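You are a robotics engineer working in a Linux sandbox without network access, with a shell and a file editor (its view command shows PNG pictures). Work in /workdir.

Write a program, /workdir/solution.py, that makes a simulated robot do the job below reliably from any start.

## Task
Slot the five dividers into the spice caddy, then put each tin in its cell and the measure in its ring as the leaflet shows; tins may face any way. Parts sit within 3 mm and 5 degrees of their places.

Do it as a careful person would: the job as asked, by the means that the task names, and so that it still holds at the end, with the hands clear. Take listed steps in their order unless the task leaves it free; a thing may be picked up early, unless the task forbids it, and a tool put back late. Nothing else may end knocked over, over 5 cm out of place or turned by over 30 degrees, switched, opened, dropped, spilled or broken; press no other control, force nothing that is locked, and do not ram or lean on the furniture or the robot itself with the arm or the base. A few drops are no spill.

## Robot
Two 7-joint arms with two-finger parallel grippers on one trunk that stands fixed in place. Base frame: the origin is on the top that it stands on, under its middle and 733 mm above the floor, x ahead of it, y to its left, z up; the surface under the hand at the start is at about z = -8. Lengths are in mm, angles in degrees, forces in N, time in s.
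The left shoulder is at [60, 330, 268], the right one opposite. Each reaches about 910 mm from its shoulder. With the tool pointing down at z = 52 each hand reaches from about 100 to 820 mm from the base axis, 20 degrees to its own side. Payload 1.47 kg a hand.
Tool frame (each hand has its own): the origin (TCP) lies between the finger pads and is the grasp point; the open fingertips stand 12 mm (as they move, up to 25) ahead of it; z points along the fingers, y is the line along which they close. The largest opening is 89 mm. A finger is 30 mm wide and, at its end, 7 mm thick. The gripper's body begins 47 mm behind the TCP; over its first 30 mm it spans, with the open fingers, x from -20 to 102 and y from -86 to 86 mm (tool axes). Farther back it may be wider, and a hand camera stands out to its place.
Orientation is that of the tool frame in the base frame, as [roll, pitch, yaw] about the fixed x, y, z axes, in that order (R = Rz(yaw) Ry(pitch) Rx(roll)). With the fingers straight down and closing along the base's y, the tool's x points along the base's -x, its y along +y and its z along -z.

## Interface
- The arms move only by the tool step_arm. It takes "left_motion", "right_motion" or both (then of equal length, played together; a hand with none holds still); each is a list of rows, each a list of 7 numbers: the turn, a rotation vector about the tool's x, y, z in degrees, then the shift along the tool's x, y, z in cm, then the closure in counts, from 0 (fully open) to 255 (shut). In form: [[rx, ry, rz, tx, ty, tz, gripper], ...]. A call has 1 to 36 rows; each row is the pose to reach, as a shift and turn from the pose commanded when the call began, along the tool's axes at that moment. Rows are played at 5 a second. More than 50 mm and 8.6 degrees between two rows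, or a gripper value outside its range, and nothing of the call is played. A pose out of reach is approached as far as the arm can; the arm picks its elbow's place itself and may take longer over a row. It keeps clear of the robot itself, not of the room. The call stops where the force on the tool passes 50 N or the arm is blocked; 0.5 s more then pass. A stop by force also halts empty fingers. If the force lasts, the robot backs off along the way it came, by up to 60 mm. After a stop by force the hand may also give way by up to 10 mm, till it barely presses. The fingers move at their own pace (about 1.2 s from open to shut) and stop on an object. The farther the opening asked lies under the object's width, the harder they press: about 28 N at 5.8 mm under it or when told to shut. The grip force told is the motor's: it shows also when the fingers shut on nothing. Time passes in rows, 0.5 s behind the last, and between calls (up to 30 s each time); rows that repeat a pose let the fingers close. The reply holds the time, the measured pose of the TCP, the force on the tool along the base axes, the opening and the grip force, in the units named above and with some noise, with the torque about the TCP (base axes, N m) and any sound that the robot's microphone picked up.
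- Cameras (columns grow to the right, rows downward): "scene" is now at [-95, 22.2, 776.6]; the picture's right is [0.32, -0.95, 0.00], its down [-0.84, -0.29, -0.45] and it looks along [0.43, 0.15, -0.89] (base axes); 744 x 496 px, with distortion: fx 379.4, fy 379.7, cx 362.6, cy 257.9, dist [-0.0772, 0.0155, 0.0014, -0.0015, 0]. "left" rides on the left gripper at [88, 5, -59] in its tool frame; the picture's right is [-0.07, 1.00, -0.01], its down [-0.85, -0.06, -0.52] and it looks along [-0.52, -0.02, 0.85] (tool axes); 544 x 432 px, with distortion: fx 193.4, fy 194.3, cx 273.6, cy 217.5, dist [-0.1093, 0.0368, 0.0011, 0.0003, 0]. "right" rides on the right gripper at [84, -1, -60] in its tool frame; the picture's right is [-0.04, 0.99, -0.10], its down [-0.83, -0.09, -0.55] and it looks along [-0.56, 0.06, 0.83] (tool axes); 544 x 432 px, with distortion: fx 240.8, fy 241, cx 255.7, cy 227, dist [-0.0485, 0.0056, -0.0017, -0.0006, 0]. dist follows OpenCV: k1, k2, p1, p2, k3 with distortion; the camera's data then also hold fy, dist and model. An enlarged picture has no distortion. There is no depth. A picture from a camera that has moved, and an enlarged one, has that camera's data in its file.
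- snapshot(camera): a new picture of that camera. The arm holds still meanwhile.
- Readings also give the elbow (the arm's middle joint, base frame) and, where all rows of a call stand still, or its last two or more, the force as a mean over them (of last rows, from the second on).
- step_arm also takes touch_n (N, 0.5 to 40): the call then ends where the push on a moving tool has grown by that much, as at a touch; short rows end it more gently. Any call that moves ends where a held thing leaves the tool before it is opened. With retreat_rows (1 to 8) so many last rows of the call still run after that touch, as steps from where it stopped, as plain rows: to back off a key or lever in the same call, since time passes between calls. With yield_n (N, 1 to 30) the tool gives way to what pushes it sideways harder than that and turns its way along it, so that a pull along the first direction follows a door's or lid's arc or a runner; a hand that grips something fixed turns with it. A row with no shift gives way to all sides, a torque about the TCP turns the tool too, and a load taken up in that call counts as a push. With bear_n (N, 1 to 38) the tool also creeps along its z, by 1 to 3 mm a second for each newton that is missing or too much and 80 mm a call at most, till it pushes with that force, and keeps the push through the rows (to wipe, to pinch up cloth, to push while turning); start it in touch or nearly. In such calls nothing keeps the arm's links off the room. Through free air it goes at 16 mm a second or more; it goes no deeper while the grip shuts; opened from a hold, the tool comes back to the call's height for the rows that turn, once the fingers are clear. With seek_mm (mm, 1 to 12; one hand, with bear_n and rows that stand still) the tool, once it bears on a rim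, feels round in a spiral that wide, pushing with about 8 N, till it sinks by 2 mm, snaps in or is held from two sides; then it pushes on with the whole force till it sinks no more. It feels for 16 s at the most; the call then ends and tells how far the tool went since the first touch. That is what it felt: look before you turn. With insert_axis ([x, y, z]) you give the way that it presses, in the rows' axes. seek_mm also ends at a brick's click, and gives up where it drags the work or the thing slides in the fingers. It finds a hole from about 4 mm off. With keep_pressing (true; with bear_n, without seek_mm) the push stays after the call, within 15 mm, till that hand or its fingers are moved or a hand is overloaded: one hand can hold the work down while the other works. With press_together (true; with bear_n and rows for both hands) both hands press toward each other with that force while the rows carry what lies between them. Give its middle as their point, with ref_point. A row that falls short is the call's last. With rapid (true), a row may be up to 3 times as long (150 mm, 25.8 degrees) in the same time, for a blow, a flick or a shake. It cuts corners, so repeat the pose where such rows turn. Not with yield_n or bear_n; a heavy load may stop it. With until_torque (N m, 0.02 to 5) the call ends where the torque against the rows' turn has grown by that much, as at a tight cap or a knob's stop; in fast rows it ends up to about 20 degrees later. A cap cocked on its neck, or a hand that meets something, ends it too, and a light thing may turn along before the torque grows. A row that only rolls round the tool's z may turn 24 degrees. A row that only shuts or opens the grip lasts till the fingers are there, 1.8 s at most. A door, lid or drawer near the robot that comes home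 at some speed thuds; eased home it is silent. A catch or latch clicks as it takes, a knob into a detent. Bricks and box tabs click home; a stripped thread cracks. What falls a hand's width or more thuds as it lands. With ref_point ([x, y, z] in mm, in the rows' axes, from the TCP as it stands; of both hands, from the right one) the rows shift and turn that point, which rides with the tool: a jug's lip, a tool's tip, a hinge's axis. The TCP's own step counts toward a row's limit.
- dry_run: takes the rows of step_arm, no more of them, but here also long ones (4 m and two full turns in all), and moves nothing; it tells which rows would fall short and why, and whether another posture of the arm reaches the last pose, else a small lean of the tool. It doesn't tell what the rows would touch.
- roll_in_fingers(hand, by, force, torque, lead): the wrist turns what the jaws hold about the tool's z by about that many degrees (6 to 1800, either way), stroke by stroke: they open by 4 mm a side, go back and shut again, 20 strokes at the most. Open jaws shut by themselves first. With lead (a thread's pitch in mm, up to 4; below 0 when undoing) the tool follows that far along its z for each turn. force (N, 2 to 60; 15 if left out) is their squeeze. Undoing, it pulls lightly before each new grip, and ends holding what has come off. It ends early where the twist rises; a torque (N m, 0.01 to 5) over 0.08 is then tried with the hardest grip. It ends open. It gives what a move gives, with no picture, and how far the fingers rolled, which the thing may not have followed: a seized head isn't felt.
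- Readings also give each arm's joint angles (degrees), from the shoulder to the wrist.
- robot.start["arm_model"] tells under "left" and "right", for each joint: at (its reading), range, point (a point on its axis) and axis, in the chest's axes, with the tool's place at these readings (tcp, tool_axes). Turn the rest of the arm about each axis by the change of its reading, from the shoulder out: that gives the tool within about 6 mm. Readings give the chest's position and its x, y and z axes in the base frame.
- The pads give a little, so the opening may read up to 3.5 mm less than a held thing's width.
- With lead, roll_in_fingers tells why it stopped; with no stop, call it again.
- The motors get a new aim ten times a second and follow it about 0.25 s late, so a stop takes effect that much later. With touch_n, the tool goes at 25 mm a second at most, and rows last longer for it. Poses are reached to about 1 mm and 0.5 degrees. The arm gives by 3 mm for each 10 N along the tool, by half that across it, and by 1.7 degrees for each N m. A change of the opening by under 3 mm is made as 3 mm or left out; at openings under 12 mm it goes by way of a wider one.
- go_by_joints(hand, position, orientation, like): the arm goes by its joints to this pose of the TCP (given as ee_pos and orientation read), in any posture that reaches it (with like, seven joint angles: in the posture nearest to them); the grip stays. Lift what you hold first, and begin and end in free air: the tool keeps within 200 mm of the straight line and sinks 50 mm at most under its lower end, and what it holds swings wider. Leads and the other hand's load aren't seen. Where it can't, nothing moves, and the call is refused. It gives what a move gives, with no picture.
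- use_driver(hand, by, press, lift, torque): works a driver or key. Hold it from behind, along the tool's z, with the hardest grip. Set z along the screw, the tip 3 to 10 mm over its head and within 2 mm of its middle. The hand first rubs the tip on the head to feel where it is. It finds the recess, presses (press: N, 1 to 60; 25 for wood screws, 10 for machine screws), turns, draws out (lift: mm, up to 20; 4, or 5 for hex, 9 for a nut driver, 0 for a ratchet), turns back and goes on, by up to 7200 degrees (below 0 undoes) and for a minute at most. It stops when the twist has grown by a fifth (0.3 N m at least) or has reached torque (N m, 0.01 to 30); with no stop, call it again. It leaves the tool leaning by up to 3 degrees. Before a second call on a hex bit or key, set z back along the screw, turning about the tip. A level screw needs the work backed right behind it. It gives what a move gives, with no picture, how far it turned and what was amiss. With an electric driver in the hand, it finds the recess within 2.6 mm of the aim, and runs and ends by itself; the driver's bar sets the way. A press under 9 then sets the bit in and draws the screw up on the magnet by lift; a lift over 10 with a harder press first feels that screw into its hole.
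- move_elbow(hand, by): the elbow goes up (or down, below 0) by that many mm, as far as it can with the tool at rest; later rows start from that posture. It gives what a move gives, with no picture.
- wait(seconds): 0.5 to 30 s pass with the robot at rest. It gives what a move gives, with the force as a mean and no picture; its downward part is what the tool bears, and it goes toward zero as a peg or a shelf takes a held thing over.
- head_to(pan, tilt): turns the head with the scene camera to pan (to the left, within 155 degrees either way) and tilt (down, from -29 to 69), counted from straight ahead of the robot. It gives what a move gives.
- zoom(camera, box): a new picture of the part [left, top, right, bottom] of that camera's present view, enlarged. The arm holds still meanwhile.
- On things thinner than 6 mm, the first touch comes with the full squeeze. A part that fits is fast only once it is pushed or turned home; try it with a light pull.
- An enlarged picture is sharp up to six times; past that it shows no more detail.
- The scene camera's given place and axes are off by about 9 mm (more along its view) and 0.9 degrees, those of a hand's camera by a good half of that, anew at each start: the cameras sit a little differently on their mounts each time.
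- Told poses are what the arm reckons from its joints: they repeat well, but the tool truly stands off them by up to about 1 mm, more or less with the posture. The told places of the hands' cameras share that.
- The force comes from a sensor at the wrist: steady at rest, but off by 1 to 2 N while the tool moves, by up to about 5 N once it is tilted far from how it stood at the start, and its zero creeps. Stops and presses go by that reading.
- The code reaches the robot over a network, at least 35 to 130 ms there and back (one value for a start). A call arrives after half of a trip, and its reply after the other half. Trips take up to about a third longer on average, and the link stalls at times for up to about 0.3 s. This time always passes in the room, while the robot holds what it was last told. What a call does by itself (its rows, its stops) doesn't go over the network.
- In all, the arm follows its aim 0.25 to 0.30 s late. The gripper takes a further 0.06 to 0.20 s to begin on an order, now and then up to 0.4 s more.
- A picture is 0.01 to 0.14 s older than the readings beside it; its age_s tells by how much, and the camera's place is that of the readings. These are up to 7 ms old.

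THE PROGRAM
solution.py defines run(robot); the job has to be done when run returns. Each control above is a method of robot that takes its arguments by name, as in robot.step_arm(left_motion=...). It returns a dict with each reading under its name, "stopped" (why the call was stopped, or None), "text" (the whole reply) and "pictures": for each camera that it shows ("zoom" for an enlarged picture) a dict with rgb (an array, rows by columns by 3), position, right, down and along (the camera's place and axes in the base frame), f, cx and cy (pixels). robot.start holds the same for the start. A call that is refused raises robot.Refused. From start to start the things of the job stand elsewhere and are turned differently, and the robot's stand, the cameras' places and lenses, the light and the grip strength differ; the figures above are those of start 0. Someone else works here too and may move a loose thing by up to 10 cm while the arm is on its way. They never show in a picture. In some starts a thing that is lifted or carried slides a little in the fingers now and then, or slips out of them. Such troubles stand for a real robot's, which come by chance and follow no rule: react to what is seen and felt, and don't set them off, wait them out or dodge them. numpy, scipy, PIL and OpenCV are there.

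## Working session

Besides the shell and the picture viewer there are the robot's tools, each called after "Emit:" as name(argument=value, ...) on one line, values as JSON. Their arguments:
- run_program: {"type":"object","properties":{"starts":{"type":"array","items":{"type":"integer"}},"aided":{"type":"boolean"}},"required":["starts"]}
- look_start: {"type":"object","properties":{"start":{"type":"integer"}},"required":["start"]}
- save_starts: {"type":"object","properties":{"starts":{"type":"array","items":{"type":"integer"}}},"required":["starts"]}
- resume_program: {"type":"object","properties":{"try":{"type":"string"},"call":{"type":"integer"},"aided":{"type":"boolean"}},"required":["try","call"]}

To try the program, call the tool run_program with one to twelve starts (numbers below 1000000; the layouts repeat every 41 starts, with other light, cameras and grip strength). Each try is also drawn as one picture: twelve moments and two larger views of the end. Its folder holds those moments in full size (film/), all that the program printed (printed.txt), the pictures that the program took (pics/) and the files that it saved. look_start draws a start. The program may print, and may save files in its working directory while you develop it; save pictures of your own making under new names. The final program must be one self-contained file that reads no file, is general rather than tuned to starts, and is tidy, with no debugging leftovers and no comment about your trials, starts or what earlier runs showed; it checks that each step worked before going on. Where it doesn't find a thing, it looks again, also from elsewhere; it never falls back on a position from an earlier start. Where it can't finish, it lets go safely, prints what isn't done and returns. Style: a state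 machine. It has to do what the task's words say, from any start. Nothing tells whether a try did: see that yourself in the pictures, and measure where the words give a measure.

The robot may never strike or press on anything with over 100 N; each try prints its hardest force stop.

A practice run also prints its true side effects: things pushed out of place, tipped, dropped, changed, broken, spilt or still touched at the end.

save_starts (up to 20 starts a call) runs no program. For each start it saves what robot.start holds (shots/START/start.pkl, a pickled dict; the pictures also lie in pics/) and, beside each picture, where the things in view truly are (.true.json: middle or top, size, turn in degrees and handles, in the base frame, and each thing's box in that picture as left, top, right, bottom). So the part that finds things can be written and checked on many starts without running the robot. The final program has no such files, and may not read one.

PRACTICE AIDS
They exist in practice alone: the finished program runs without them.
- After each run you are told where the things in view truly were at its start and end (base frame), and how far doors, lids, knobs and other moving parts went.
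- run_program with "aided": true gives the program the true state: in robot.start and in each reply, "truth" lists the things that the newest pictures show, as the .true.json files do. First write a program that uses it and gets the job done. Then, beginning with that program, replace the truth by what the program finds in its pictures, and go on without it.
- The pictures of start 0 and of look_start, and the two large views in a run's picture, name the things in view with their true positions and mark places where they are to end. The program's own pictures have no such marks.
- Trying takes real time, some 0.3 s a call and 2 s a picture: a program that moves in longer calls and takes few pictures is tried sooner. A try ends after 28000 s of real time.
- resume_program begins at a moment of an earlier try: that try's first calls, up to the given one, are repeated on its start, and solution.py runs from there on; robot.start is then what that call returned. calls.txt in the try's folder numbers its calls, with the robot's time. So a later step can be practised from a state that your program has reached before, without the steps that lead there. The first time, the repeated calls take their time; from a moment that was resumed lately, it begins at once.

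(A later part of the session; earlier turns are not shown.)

```bash
cd /workdir && cat src/80_job.py
```

```text
# ---------------------------------------------------------------- the state machine

PATIENCE, DETOURS = 8, 12


class Job:
    """Each state is a method that does one step, checks it and returns the next state."""

    def __init__(self, robot):
        self.robot, self.room = robot, Room(robot)
        self.transfer = None
        self.clues = []
        self.setbacks = self.detours = self.inspections = 0

    def run(self):
        state = self.stand_ready
        while state:
            state = _enter(self, state)  #dbg
            try:
                state = state()
            except (Trouble, ValueError, self.robot.Refused) as trouble:
                if isinstance(trouble, ValueError): log(_tb.format_exc()); print("VALUE ERROR")  #dbg
                log("TROUBLE", trouble)  #dbg
                state = self.after_setback(trouble)
        left = [seat.name for seat in self.room.empty_seats()] if self.room.seats else ["everything"]
        print("Not done: " + ", ".join(left) if left else "The caddy is complete.")

    def after_setback(self, trouble):
        self.setbacks += 1
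        if self.setbacks == PATIENCE + 1:
            print(f"Giving up: {trouble}.")
        return self.recover if self.setbacks <= PATIENCE + 3 else None

    def stand_ready(self):
        for arm in self.room.arms:
            arm.follow([at_height(arm.aim, SURVEY_HEIGHT)])
            pose = self.room.parking_pose(arm)
            if not arm.swing(pose, arm.kinematics.solve([pose])[0][0]):
                arm.move(pose)
            self.room.stay(arm)
        return self.find_work

    def find_work(self):
        room, views = self.room, []
        for places in (((510, 330), (570, 60), (360, -30)), ((700, 250), (450, -150), (400, 650))):
            for arm in room.arms:
                arm.grip(WIDEST)
                for x, y in places:
                    place = np.array([x, y * np.sign(arm.kinematics.shoulder[1]), SURVEY_HEIGHT + 70])
                    if room.travel_to_any(arm, [arm.camera_pose(place, arm.outward(place) / 2, 22)]):
                        views.append(room.look(arm))
            middle = np.array([480.0, 0, 0])
            caddy = caddy_guesses(views, at_height(middle, find_table(views, middle) + 20), (450, 600))[0]
            caddy, share = caddy.fitted(views, [20, 20, 0, 0, 0, 5, 4], (16, 10, 6))
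            log("caddy", caddy.place, caddy.yaw, caddy.scale, share)  #dbg
            leaflet = find_leaflet(views, caddy, caddy.place[2] - Caddy.HEIGHT)
            if share > 0.2 and leaflet:
                room.caddy, room.leaflet = caddy, leaflet
                return self.calibrate
        raise Trouble("the caddy or its leaflet is not to be seen")

    def calibrate(self):
        """Measures the caddy from all round and feels its floor, which also tells how each camera sits."""
        room = self.room
        for arm in room.arms[::-1]:
            caddy, views = room.caddy, []
            outward = arm.outward(caddy.place)
            arm.grip(WIDEST)
            for twist, tilt, height in ((-115, 25, 200), (-60, 0, 190), (0, 35, 330), (0, 5, 180),
                                        (60, 35, 220), (115, 5, 200)):
                yaw = outward + twist
                place = caddy.place + height * UP + 3 * (30 - tilt) * heading(yaw)
                ways = sorted(itertools.product((0, 50, 100, 170, -60, -120), (0, 40, 80, 140, 200)), key=norm)
                if room.travel_to_any(arm, [arm.camera_pose(place - back * heading(outward) + rise * UP, yaw, tilt)
                                            for back, rise in ways]):
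                    views.append(room.look(arm, caddy.corners(15)))
            for side in (110, -110):
                views.append(room.watch(arm, caddy.place + 330 * UP + 230 * heading(outward + side), caddy.corners(15)))
            views = list(filter(None, views))
            caddy, share = caddy.fitted(views, [20, 20, 20, 0, 0, 5, 6, *MOUNT_SPREAD], (16, 10, 5, 2.5, 1.5))
            log("rough", arm.side, len(views), caddy.place, caddy.yaw, caddy.scale * 100, share, views[0].mount)  #dbg
            if len(views) < 4 or share < 0.85:
                raise Trouble("the caddy could not be measured")
            room.caddy = caddy = with_ring_placed(caddy, views)
            floor = feel_floor(room, arm)
            if floor is not None:
                caddy = caddy.put(at_height(caddy.place, floor + Caddy.DEPTH * caddy.scale), caddy.axes)
                room.caddy, share = caddy.fitted(views, [5, 5, 0, 0, 0, 1, 2, *MOUNT_SPREAD], (4, 2.5, 1.5))
            log("calibrated", arm.side, len(views), room.caddy.place, room.caddy.yaw, room.caddy.scale * 100, share, views[0].mount)  #dbg
            wood = Patch(caddy.world(-Caddy.DEPTH * UP), 40, 10).points
            arm.mount = views[0].mount
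            arm.tint = np.median([view.sample(wood)[0] for view in views], (0, 1, 2)) / WOOD
            log("tint", arm.tint)  #dbg
        return self.read_leaflet

    def read_leaflet(self):
        room = self.room
        panel = room.leaflet.sheet((135, 50), (85, 65), 10)
        for offset, arm in itertools.product(([0, -190, 230], [-90, -260, 180], [60, -220, 330]), room.arms):
            arm.grip(WIDEST)
            view = room.watch(arm, panel.middle + room.leaflet.axes @ offset, panel.points, 4)
            colours = read_plan(view, room.leaflet) if view else None
            if colours is not None:
                room.seats, self.setbacks = list_seats(colours), 0
                return self.search
        raise Trouble("the leaflet can't be read")

    def search(self):
        """Looks over the work top, twice if need be, till no part is missing."""
        room = self.room
        for turn in (0, 60):
            for places in itertools.chain([self.clues], places_to_search(room)):
                settle(room, [doubt for place in places for doubt in scan(room, place, turn + 40 * self.setbacks)])
                if not any(map(room.lacks, KINDS)):
                    return self.identify
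        return self.identify

    def identify(self):
        """Takes a close look at the lid of each standing tin that has not had one."""
        room = self.room
        tins = [tin for tin in room.unidentified() if not tin.lies]
        arm = room.nearest_arm(np.mean([tin.place for tin in tins] or [room.caddy.place], 0))
        while tins:
            tin = min(tins, key=lambda other: apart(other.place, arm.pose))
            tins.remove(tin)
            tin.colour = read_lid(room, tin, [arm, room.other(arm)])
        return self.choose

    def choose(self):
        seats = self.room.empty_seats()
        if not seats:
            return self.inspect if self.inspections < 3 else self.finish
        transfer = next(filter(None, plans(self.room)), None)
        if transfer is None or self.detours > DETOURS:
            raise Trouble(f"no part can be brought to the place of {seats[0].name}")
        log("PLAN", transfer.part.name, getattr(transfer.goal, "name", "spot"), transfer.arm.side, transfer.cost, transfer.final, transfer.pick, transfer.place)  #dbg
        self.transfer = transfer
        return self.approach

    def approach(self):
        """Takes a close look at the part, to see that it is still there and just how it stands."""
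        room, arm, expected = self.room, self.transfer.arm, self.transfer.part
        views = look_closely(room, arm, expected, [0]) if isinstance(expected, Divider) or expected.lean > 4 else []
        if room.slotted(expected):
            relocate_caddy(room, arm)
        arm.grip(self.transfer.hold.opening)
        if not room.travel_to_any(arm, [hover(room, self.transfer.pick, arm.boxes(), rise) for rise in (70, 20)], SNUG - 1):
            raise Trouble(f"the hand can't get above the {expected.name}")
        views.append(room.look(arm, expected.surroundings()))
        part, share = (room.slotted(expected), 1.0) if room.slotted(expected) else room.locate(expected, views)
        log("   close", expected.local(part.place), part.lean, share)  #dbg
        if share < 0.55 or apart(part.middle, expected.middle) > 10:
            room.parts.remove(expected)
            raise Trouble(f"the {part.name} is not where it was")
        for neighbour in room.without([expected]).loose(Divider):
            if apart(neighbour.middle, part.middle) < 60:
                room.confirm(neighbour, views)
        room.parts[room.parts.index(expected)] = part
        if isinstance(self.transfer.goal, Transfer):
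            transfer = plan_handover(room, part, [arm])
        else:
            transfer = plan_transfer(room, part, {self.transfer.goal: 0}, [arm], final=self.transfer.final)
        if transfer is None:
            self.detours += 1
            return self.choose
        self.transfer = transfer
        return self.grasp

    def grasp(self):
        room, (_, arm, part, hold, pick, *_) = self.room, self.transfer
        above = hover(room, pick, loaded_boxes(hold.opening, hold))
        if np.abs(arm.unwound(above) - arm.aim)[3:].max() > 20:
            room.travel(arm, above)
        near = pick + (above - pick) * min(1, 30 / (above - pick)[2])
        room.failed_grips.append(pick)
        arm.move(near)
        arm.follow([pick], 5, touch_n=TOUCH)
        if norm(arm.pose - pick) > (4 if part.lies else 2.5):
            raise Trouble(f"the fingers met something on their way round the {part.name}")
        if arm.stopped and part.lies:
            arm.move(shifted(arm.pose, UP))
        arm.grip(0)
        log("   grip", arm.opening, part.WIDTH * part.scale, arm.pose - pick, arm.force)  #dbg
        if not arm.has(hold):
            arm.grip(hold.opening)
            raise Trouble(f"the fingers missed the {part.name}")
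        arm.load, room.failed_grips = hold, []
        room.parts.remove(part)
        room.lifted.append(part)
        arm.move(near, pace=12)
        arm.move(above)
        return self.carry

    def hand_over(self):
        """Holds a divider out to the other hand, which takes it by its faces. The hand that is left empty withdraws."""
        room, giver, onward = self.room, self.transfer.arm, self.transfer.goal
        taker = onward.arm
        room.travel(giver, self.transfer.place)
        room.stay(giver)
        taker.grip(RECEIVING)
        with suppress(Trouble):
            room.travel(taker, drawn_back(onward.pick, STAND_OFF))
            taker.look()  #dbg
            if taker.follow([onward.pick], 5, touch_n=TOUCH):
                taker.grip(0)
        log("   handover", taker.opening, giver.opening, taker.force, giver.force, taker.pose - onward.pick)  #dbg
        if taker.has(onward.hold):
            self.transfer, taker.load, giver.load = onward, onward.hold, None
        keeper, empty = self.transfer.arm, room.other(self.transfer.arm)
        empty.grip(RECEIVING + 8)
        empty.follow([drawn_back(empty.aim, STAND_OFF)], 15)
        taker.look()  #dbg
        room.stay(keeper)
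        with suppress(Trouble):
            room.park(empty)
        room.working = keeper
        if keeper is giver:
            raise Trouble(f"the {taker.side} hand did not get hold of the {onward.part.name}")
        return self.carry

    def carry(self):
        """Takes the part over the caddy, and looks how it sits in the fingers and where the caddy stands."""
        if isinstance(self.transfer.goal, Transfer):
            return self.hand_over
        room, arm, part, place = self.room, self.transfer.arm, self.transfer.part, self.aim_at_goal()
        if isinstance(part, Cylinder):
            room.overlook(arm, place[:3], place[3], 200)
            view = room.look(arm, arm.carried().surroundings(12))
            before = arm.carried()  #dbg
            carried, share = arm.carried().located_in_hand(view)
            log("   in hand", before.local(carried.place), Rotation.from_matrix(before.axes.T @ carried.axes).as_rotvec(degrees=True), share, arm.opening, arm.force)  #dbg
            if share > 0.4:
                arm.note_load(carried)
        elif not room.travel_to_any(arm, [hover(room, shifted(place, ahead * heading(place[3])), arm.boxes())
                                          for ahead in (-12, 0)], TIGHT):
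            raise Trouble(f"the {part.name} can't be taken over its place")
        if not arm.has(arm.load):
            raise Trouble(f"the {part.name} has slipped out of the fingers")
        seating = isinstance(self.transfer.goal, Seat)
        if seating and not fit_caddy(room, room.look(arm).without([arm.carried()])):
            relocate_caddy(room, arm)
        room.travel(arm, hover(room, self.aim_at_goal(), arm.boxes()))
        return self.slot_in if seating and isinstance(part, Divider) else self.lower

    def aim_at_goal(self):
        """Works out anew where the tool has to stand for the held part to be in its place."""
        room, arm = self.room, self.transfer.arm
        placed = self.transfer.goal.part(room.caddy)
        _, place = best_grip(room, arm, placed, arm.load, room.low_things(placed.place), TIGHT)
        if place is None:
            raise Trouble(f"the {placed.name} can't be set down as it is held")
        self.transfer = self.transfer._replace(place=shifted(place, -turn_by(place[3] * UP) @ arm.drift))
        return self.transfer.place

    def slot_in(self):
        """Dips the divider's near end into its slot, slides it up to the wall and lets the far end in."""
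        arm = self.transfer.arm
        seated = self.transfer.goal.part(self.room.caddy).spun_like(arm.carried())

        def pose(ahead, aside, near, far):
            """With the divider's lower corners that far from their places, and that high over the rim."""
            pitch = (far - near) / (2 * seated.HALF * seated.scale)
            rise = Caddy.DEPTH * seated.scale + (near + far) / 2
            ahead, aside = np.array([ahead, aside]) + getattr(self, "bias", 0)  #dbg
            change = np.array([ahead + seated.HEIGHT * pitch, aside, rise, 0, np.degrees(pitch), 0, 0])
            return seated.nudged(change).tool_poses(arm.load, [0])[0]

        def dips(ahead, aside, depth):
            arm.follow([pose(ahead, aside, -depth, 16 - depth)], 2, touch_n=PUSH)
            log("   dip", ahead, aside, depth, not arm.stopped, (arm.force @ axes_of(arm.pose)).round(1), arm.moment @ axes_of(arm.pose))  #dbg
            return not arm.caught()

        arm.move(pose(-2, 0, 14, 30))
        arm.tare()
        for ahead, aside in ((-2, 0), (0.5, 0), (-4.5, 0), (-2, 1.5), (-2, -1.5)):
            arm.move(pose(ahead, aside, 5, 21), pace=4)
            if dips(ahead, aside, 3) and dips(ahead, aside, 6):
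                for further in (2.5, 4, 5.5, 7):
                    arm.follow([pose(ahead + further, aside, -6, 8)], 1.5, touch_n=PUSH)
                    log("   slide", further, not arm.stopped, (arm.force @ axes_of(arm.pose)).round(1), arm.moment @ axes_of(arm.pose))  #dbg
                    if arm.force @ seated.axes[:, 0] < -0.7:
                        arm.follow([pose(ahead + further, aside, -6, -6)], 1, touch_n=PUSH)
                        return self.set_down
                break
            arm.move(shifted(arm.aim, 8 * UP), pace=4)
        raise Trouble(f"the {seated.name} did not find its slot")

    def lower(self):
        arm, place = self.transfer.arm, self.transfer.place
        arm.move(shifted(place, (Caddy.DEPTH + 8) * UP))
        arm.tare()
        arm.follow([shifted(place, (12 if isinstance(arm.load, Divider) else 3) * UP)], 3, touch_n=TOUCH)
        return self.set_down

    def set_down(self):
        _, arm, part, _, _, goal, place, _ = self.transfer
        seating = isinstance(goal, Seat)
        if isinstance(part, Divider) or isinstance(part, Measure) and seating:
            stands = arm.work_down(place[2], self.room.allowed_slide(goal.part(self.room.caddy)))
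        else:
            stands = arm.ease_down(place[2])
        if not stands or not arm.has(arm.load):
            raise Trouble(f"the {part.name} did not go down into its place")
        log("   down", arm.pose - place)  #dbg
        arm.let_go()
        return self.press if seating and isinstance(part, Divider) else self.check

    def press(self):
        """Presses the divider home with shut fingers, which also tells how high it stands."""
        room, arm, place = self.room, self.transfer.arm, self.transfer.place
        placed = self.transfer.goal.part(room.caddy)
        height = place[2] + placed.place[2] - lowest(place, hand_boxes(0))
        arm.move(at_height(arm.aim, height + 10), pace=12)
        arm.grip(0)
        touched = arm.feel_down(height, 6)
        log("   pressed", touched and touched - height, arm.force)  #dbg
        arm.move(hover(room, arm.aim, arm.boxes()))
        arm.look()  #dbg
        if touched is None:
            raise Trouble(f"the {placed.name} is not to be felt in its place")
        return self.note(placed.put(placed.place + (touched - height) * UP, placed.axes), abs(touched - height) < 2.5)

    def check(self):
        """Looks how the part stands in its seat. What it is off by goes to correct the arm's aim."""
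        room, (_, arm, part, _, _, goal, place, final) = self.room, self.transfer
        arm.move(hover(room, arm.aim, arm.boxes()), pace=20)
        if not final:
            return self.note(goal.part(room.caddy), False)
        seen = examine(room, arm, goal, place[3])
        if seen is None:
            raise Trouble(f"the {part.name} is not to be seen in its place")
        miss = at_height(seen.place - goal.part(room.caddy).place, 0)
        if norm(miss) < 4 and isinstance(seen, Tin):
            arm.drift = np.clip(arm.drift + 0.5 * miss @ turn_by(place[3] * UP), -2.5, 2.5)
        return self.note(seen, norm(miss) < seen.TOLERANCE - 0.2 * max(3 - self.detours, 0))

    def inspect(self):
        """Looks once more whether the tins and the measure stand true, and each tin in its own cell."""
        room, arm, tins = self.room, self.room.nearest_arm(self.room.caddy.place), []
        arm.grip(WIDEST)
        for seat in (seat for seat in room.seats if issubclass(seat.kind, Cylinder)):
            seen = examine(room, arm, seat, arm.outward(room.caddy.place))
            if seen is None or apart(seen.place, seat.part(room.caddy).place) > seen.TOLERANCE:
                room.reopen(seat, seen)
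            elif seen.colour is not None:
                tins.append((seat, seen))
        for i, j in match_colours([tin for _, tin in tins], [seat for seat, _ in tins]):
            if i != j:
                room.reopen(*tins[i])
        self.inspections += 1
        return self.identify if room.empty_seats() else self.finish

    def note(self, placed, exact):
        """Counts the seat as filled, or the part as one that is still to be moved."""
        if exact and self.transfer.final:
            self.transfer.goal.filled = True
            self.setbacks = self.detours = 0
        else:
            self.room.parts.append(self.transfer.part.put(placed.place, placed.axes))
            self.detours += 1
        return self.identify

    def recover(self):
        """Draws the hand up. Unless the job is given up, it then finds the caddy again."""
        room, former = self.room, self.room.caddy
        arm = max(room.arms, key=lambda other: (bool(other.load), other is room.working))
        self.clues = [arm.pose[:3]] if room.seats else []
        arm.look()  #dbg
        arm.follow([hover(room, arm.aim, arm.boxes(), 0)], 15)
        if arm.load and not arm.has(arm.load):
            arm.load = None
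        if self.setbacks > PATIENCE:
            return self.put_back if arm.load and self.setbacks == PATIENCE + 1 else self.finish
        if not room.seats:
            return self.find_work
        relocate_caddy(room, arm)
        if arm.load:
            again = apart(former.place, room.caddy.place) > 8 or isinstance(arm.load, Cylinder) and self.setbacks % 2
            return self.carry if again else self.put_back
        return self.search

    def put_back(self):
        """Stands the part in the first free place that takes it, or else leaves it where it was taken from."""
        room, arm, origin = self.room, self.transfer.arm, self.transfer.part
        for placed in [goal.part(room.caddy) for goal in room.free_places(origin)] + [origin]:
            _, pose = best_grip(room, arm, placed, arm.load, room.low_things(placed.place), TIGHT)
            if pose is None or not room.get_to(arm, hover(room, pose, arm.boxes())):
                continue
            arm.tare()
            if isinstance(placed, Cylinder) or placed.lies:
                stands = arm.feel_down(pose[2] + 3, 12, PUSH) is not None
            else:
                arm.follow([shifted(pose, 18 * UP)], 5, touch_n=TOUCH)
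                stands = arm.work_down(pose[2], room.allowed_slide(placed))
            log("   put back", stands, arm.pose - pose, bool(arm.stopped))  #dbg
            if stands or placed is origin:
                arm.let_go()
            arm.move(hover(room, arm.aim, arm.boxes()), pace=15)
            if not arm.load:
                return self.note(placed, False) if self.setbacks <= PATIENCE else self.finish
        raise Trouble(f"there is no place to put the {arm.load.name} down")

    def finish(self):
        """Takes the hands clear. What found no other place is first lowered till it rests on something."""
        room = self.room
        for arm in room.arms:
            if arm.load:
                arm.tare()
                arm.feel_down(arm.aim[2] + room.table - lowest(arm.aim, arm.boxes()), 8)
                arm.let_go()
                arm.move(hover(room, arm.aim, arm.boxes()), pace=15)
        if room.working:
            room.park(room.working)


def run(robot):
    Job(robot).run()
```

```bash
cd /workdir && cat src/70_looking.py
```

```text
# ---------------------------------------------------------------- keeping track of things

MOUNT_SPREAD = 5, 5, 5, 0.6, 0.6, 0.6
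WOOD = np.array([200.0, 165.0, 100.0])
SCAN_REACH = 370.0
KINDS = LongDivider, ShortDivider, Tin, Measure
SEARCHES = ((Tin, standing_guesses, 0), (Measure, standing_guesses, 0), (Divider, upright_guesses, 3),
            (Tin, leaning_guesses, 0), (Tin, lying_guesses, 0), (Measure, lying_guesses, 0),
            (Divider, upright_guesses, Caddy.HEIGHT - Caddy.DEPTH), (Divider, upright_guesses, Caddy.HEIGHT - 3),
            (LongDivider, flat_guesses, 0), (ShortDivider, flat_guesses, 0))


def plausible(room, part):
    """Whether a part can rest where it seems to, and is not a picture or a piece of the caddy."""
    caddy, (x, y, _) = room.caddy, room.leaflet.local(part.middle)
    if abs(x) > WORK_HALF + 130 or y > (0 if abs(x) < Leaflet.HALF else SHELF_EDGE):
        return False
    if not -7 < part.foot[2] - room.table < 45:
        return False
    if apart(room.nearest_arm(part.middle).kinematics.shoulder, part.middle) < 75:
        return False
    if isinstance(part, Divider):
        in_wall = caddy.covers(part.middle, 3) and not caddy.covers(part.middle, -14)
        return part.lies or not in_wall or part.foot[2] > caddy.place[2] - 6
    if apart(part.place, caddy.world(Caddy.RING)) < 20 and part.place[2] < caddy.place[2] + 3:
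        return False
    return not 30 < part.lean < 60 or caddy.covers(part.middle, 20)


def feel_floor(room, arm):
    """The height of the empty caddy's floor as the shut fingers feel it, or None if it is out of their reach."""
    floor, boxes = room.caddy.world(-Caddy.DEPTH * UP), hand_boxes(0)
    outward = arm.outward(floor)
    poses = np.array([make_pose(floor - back * heading(outward), outward + twist, tilt)
                      for tilt, twist, back in itertools.product((0, 12, -12, 24), (0, 60, -60), (0, 50, -50))])
    poses[:, 2] += floor[2] - lowest(poses, boxes)
    poses = poses[room.usable(arm, poses, boxes) & (clearance(poses, boxes, room.caddy.surface()) > 10)]
    arm.grip(0)
    if not len(poses) or not room.travel_to_any(arm, hover(room, poses, boxes)):
        return None
    above = arm.aim
    lead = above[2] - lowest(above, boxes)
    touched = arm.feel_down(floor[2] + lead, 6)
    log("floor", arm.pose, touched and touched - lead - floor[2], arm.force)  #dbg
    arm.move(above)
    return None if touched is None or touched > floor[2] + lead + 6 else touched - lead


def places_to_search(room):
    """Groups of points on the work top: first both sides of the caddy, then next to parts of which some are lacking."""
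    def around(*offsets):
        return [room.caddy.place + room.leaflet.axes @ [x, y, 0] for x, y in offsets]

    yield sorted(around((-340, -10), (340, -10)), key=lambda place: -place[1])
    fellows = [part.middle for kind in filter(room.lacks, KINDS) for part in room.loose(kind)] or [room.caddy.place]
    others = around((-340, 170), (340, 170), (-360, -240), (360, -240), (0, -90), (-650, 0), (650, 0))
    yield from ([place] for place in sorted(others, key=lambda place: apart(place, np.mean(fellows, 0))))


def scan(room, middle, turn):
    """Looks at the work top round a point from three sides, and takes stock there."""
    arm, ground = room.nearest_arm(middle), at_height(middle, room.table)
    points = Patch(ground + 40 * UP, 260, 40).points
    arm.grip(WIDEST)
    views = [room.watch(arm, ground + 380 * UP + 130 * heading(arm.outward(middle) + turn + side), points)
             for side in (-120, 0, 120)]
    return take_stock(room, list(filter(None, views)), ground) if any(views) else []


def look_closely(room, arm, part, sides):
    """Enlarged pictures of a part, from above it and that far to its side."""
    arm.grip(WIDEST)
    sideways = heading(90 + (part.yaw if isinstance(part, Divider) else arm.outward(part.middle)))
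    views = [room.watch(arm, part.middle + 200 * UP + side * sideways, part.surroundings(), 4) for side in sides]
    return list(filter(None, views))


def is_new(room, part):
    return plausible(room, part) and not any(part.overlaps(other) for other in room.parts + room.seated())


def take_stock(room, views, ground):
    """Replaces what is known of the parts round a point. Returns the fits that the pictures leave in doubt."""
    def in_sight(part):
        points = (part.core()[:, None] + 20 * spokes(8)).reshape(-1, 3)
        counts = np.sum([view.sample(points)[1] for view in views], 0)
        return counts.all() and counts.mean() > min(1.5, len(views) - 0.5) and apart(part.middle, ground) < SCAN_REACH

    gone = [part for part in room.parts if in_sight(part) and not room.confirm(part, views)]
    room.parts, doubts = room.without(gone).parts, [(part, 0.6) for part in gone]
    for kind, guess, rise in SEARCHES:
        guesses = guess(kind, views, ground + rise * UP, SCAN_REACH, room.caddy) if room.lacks(kind) else []
        for ways in itertools.islice((ways for ways in guesses if is_new(room, ways[0])), 40):
            part, share = max((room.locate(way, views) for way in likeliest(ways, views)), key=lambda fit: fit[1])
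            if share > 0.5: log("   found", part.name, part.middle, part.lean, share, is_new(room, part))  #dbg
            if share > 0.72 and in_sight(part) and not room.astray(part) and is_new(room, part):
                room.parts.append(part)
            else:
                doubts.append((part, share))
    log("scanned", ground, len(views), [len(room.loose(kind)) for kind in KINDS])  #dbg
    return doubts


def settle(room, doubts):
    """Takes a closer look at the best of the doubtful fits, as long as parts of their kind are lacking."""
    doubts = (part for part, share in sorted(doubts, key=lambda fit: -fit[1])
              if share > 0.45 and room.lacks(type(part)) and is_new(room, part))
    for doubt in itertools.islice(doubts, 6):
        part, share = room.locate(doubt, look_closely(room, room.nearest_arm(doubt.middle), doubt, (-60, 60)))
        log("   second look", part.name, part.middle, part.lean, share, is_new(room, part))  #dbg
        if share > 0.68 and is_new(room, part):
            room.parts.append(part)


def fit_caddy(room, view, guesses=(), newest=None):
    """Fits the caddy to a picture; what stands in its filled seats, and in the newest, hides some of its rim.

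    Returns whether it fits.
    """
    def fit(caddy):
        for rise, reaches in ((0, (10, 6, 3)), (1, (4, 2, 1.5))):
            shown = view.without([seat.part(caddy) for seat in taken])
            caddy, share = caddy.fitted([shown], [8, 8, rise, 0, 0, 3], reaches)
        return caddy, caddy.support(shown) if share > 0.72 else 0

    taken = [seat for seat in room.seats if issubclass(seat.kind, Cylinder) and (seat.filled or seat is newest)]
    best, support = max(map(fit, [room.caddy, *guesses]), key=lambda found: found[1])
    log("   caddy", room.caddy.local(best.place), wrap(best.yaw - room.caddy.yaw), support, (len(guesses),))  #dbg
    if support:
        room.move_caddy(best.put(best.place, turn_by(UP * (room.caddy.yaw + wrap(best.yaw - room.caddy.yaw, 180)))))
    return support > 0


def examine(room, arm, seat, yaw):
    """The tin or the measure that stands in a seat, as seen from right above it, or None."""
    for turn, least in ((0, 0.7), (70, 0.65), (-70, 0.55)):
        room.overlook(arm, seat.part(room.caddy).place, yaw + turn, 200)
        if not fit_caddy(room, room.look(arm, room.caddy.corners(25)), newest=seat):
            raise Trouble("the caddy is not where it was")
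        placed = seat.part(room.caddy)
        view = arm.look(placed.surroundings())
        seen, share = room.locate(placed, [view])
        log("   CHECK", seat.name, (seen.place - placed.place) @ room.caddy.axes, seen.lean, share, arm.drift)  #dbg
        if share > least and abs(seen.place - placed.place)[2] < 8:
            seen.colour = seen.lid_colour(view) if isinstance(seen, Tin) else None
            return seen
    return None


def read_lid(room, tin, arms):
    """The colour of a tin's lid from a close look, or None if no such look can be had."""
    views = []
    for rise, arm in itertools.product((125, 220), arms):
        arm.grip(WIDEST)
        view = room.watch(arm, tin.place + rise * UP, tin.surroundings(8), 4)
        colour = tin.lid_colour(view) if view else None
        if colour is not None:
            views.append(view)
            log("   lid", tin.middle, colour, room.locate(tin, views)[1])  #dbg
            if room.confirm(tin, views):
                return colour
    if views:
        room.parts.remove(tin)
        raise Trouble("a tin is not where it was")
    return None


def relocate_caddy(room, arm):
    """Looks for the caddy from high above, as it may have been moved."""
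    former = room.caddy
    for turn in (0, 60, -60):
        room.overlook(arm, former.place, arm.outward(former.place) + turn, 330)
        view = room.look(arm, former.corners(110)).without([arm.carried()] if arm.load else [])
        if fit_caddy(room, view, caddy_guesses([view], former.place, 320, former.scale)):
            return
    raise Trouble("the caddy is not to be found")
```

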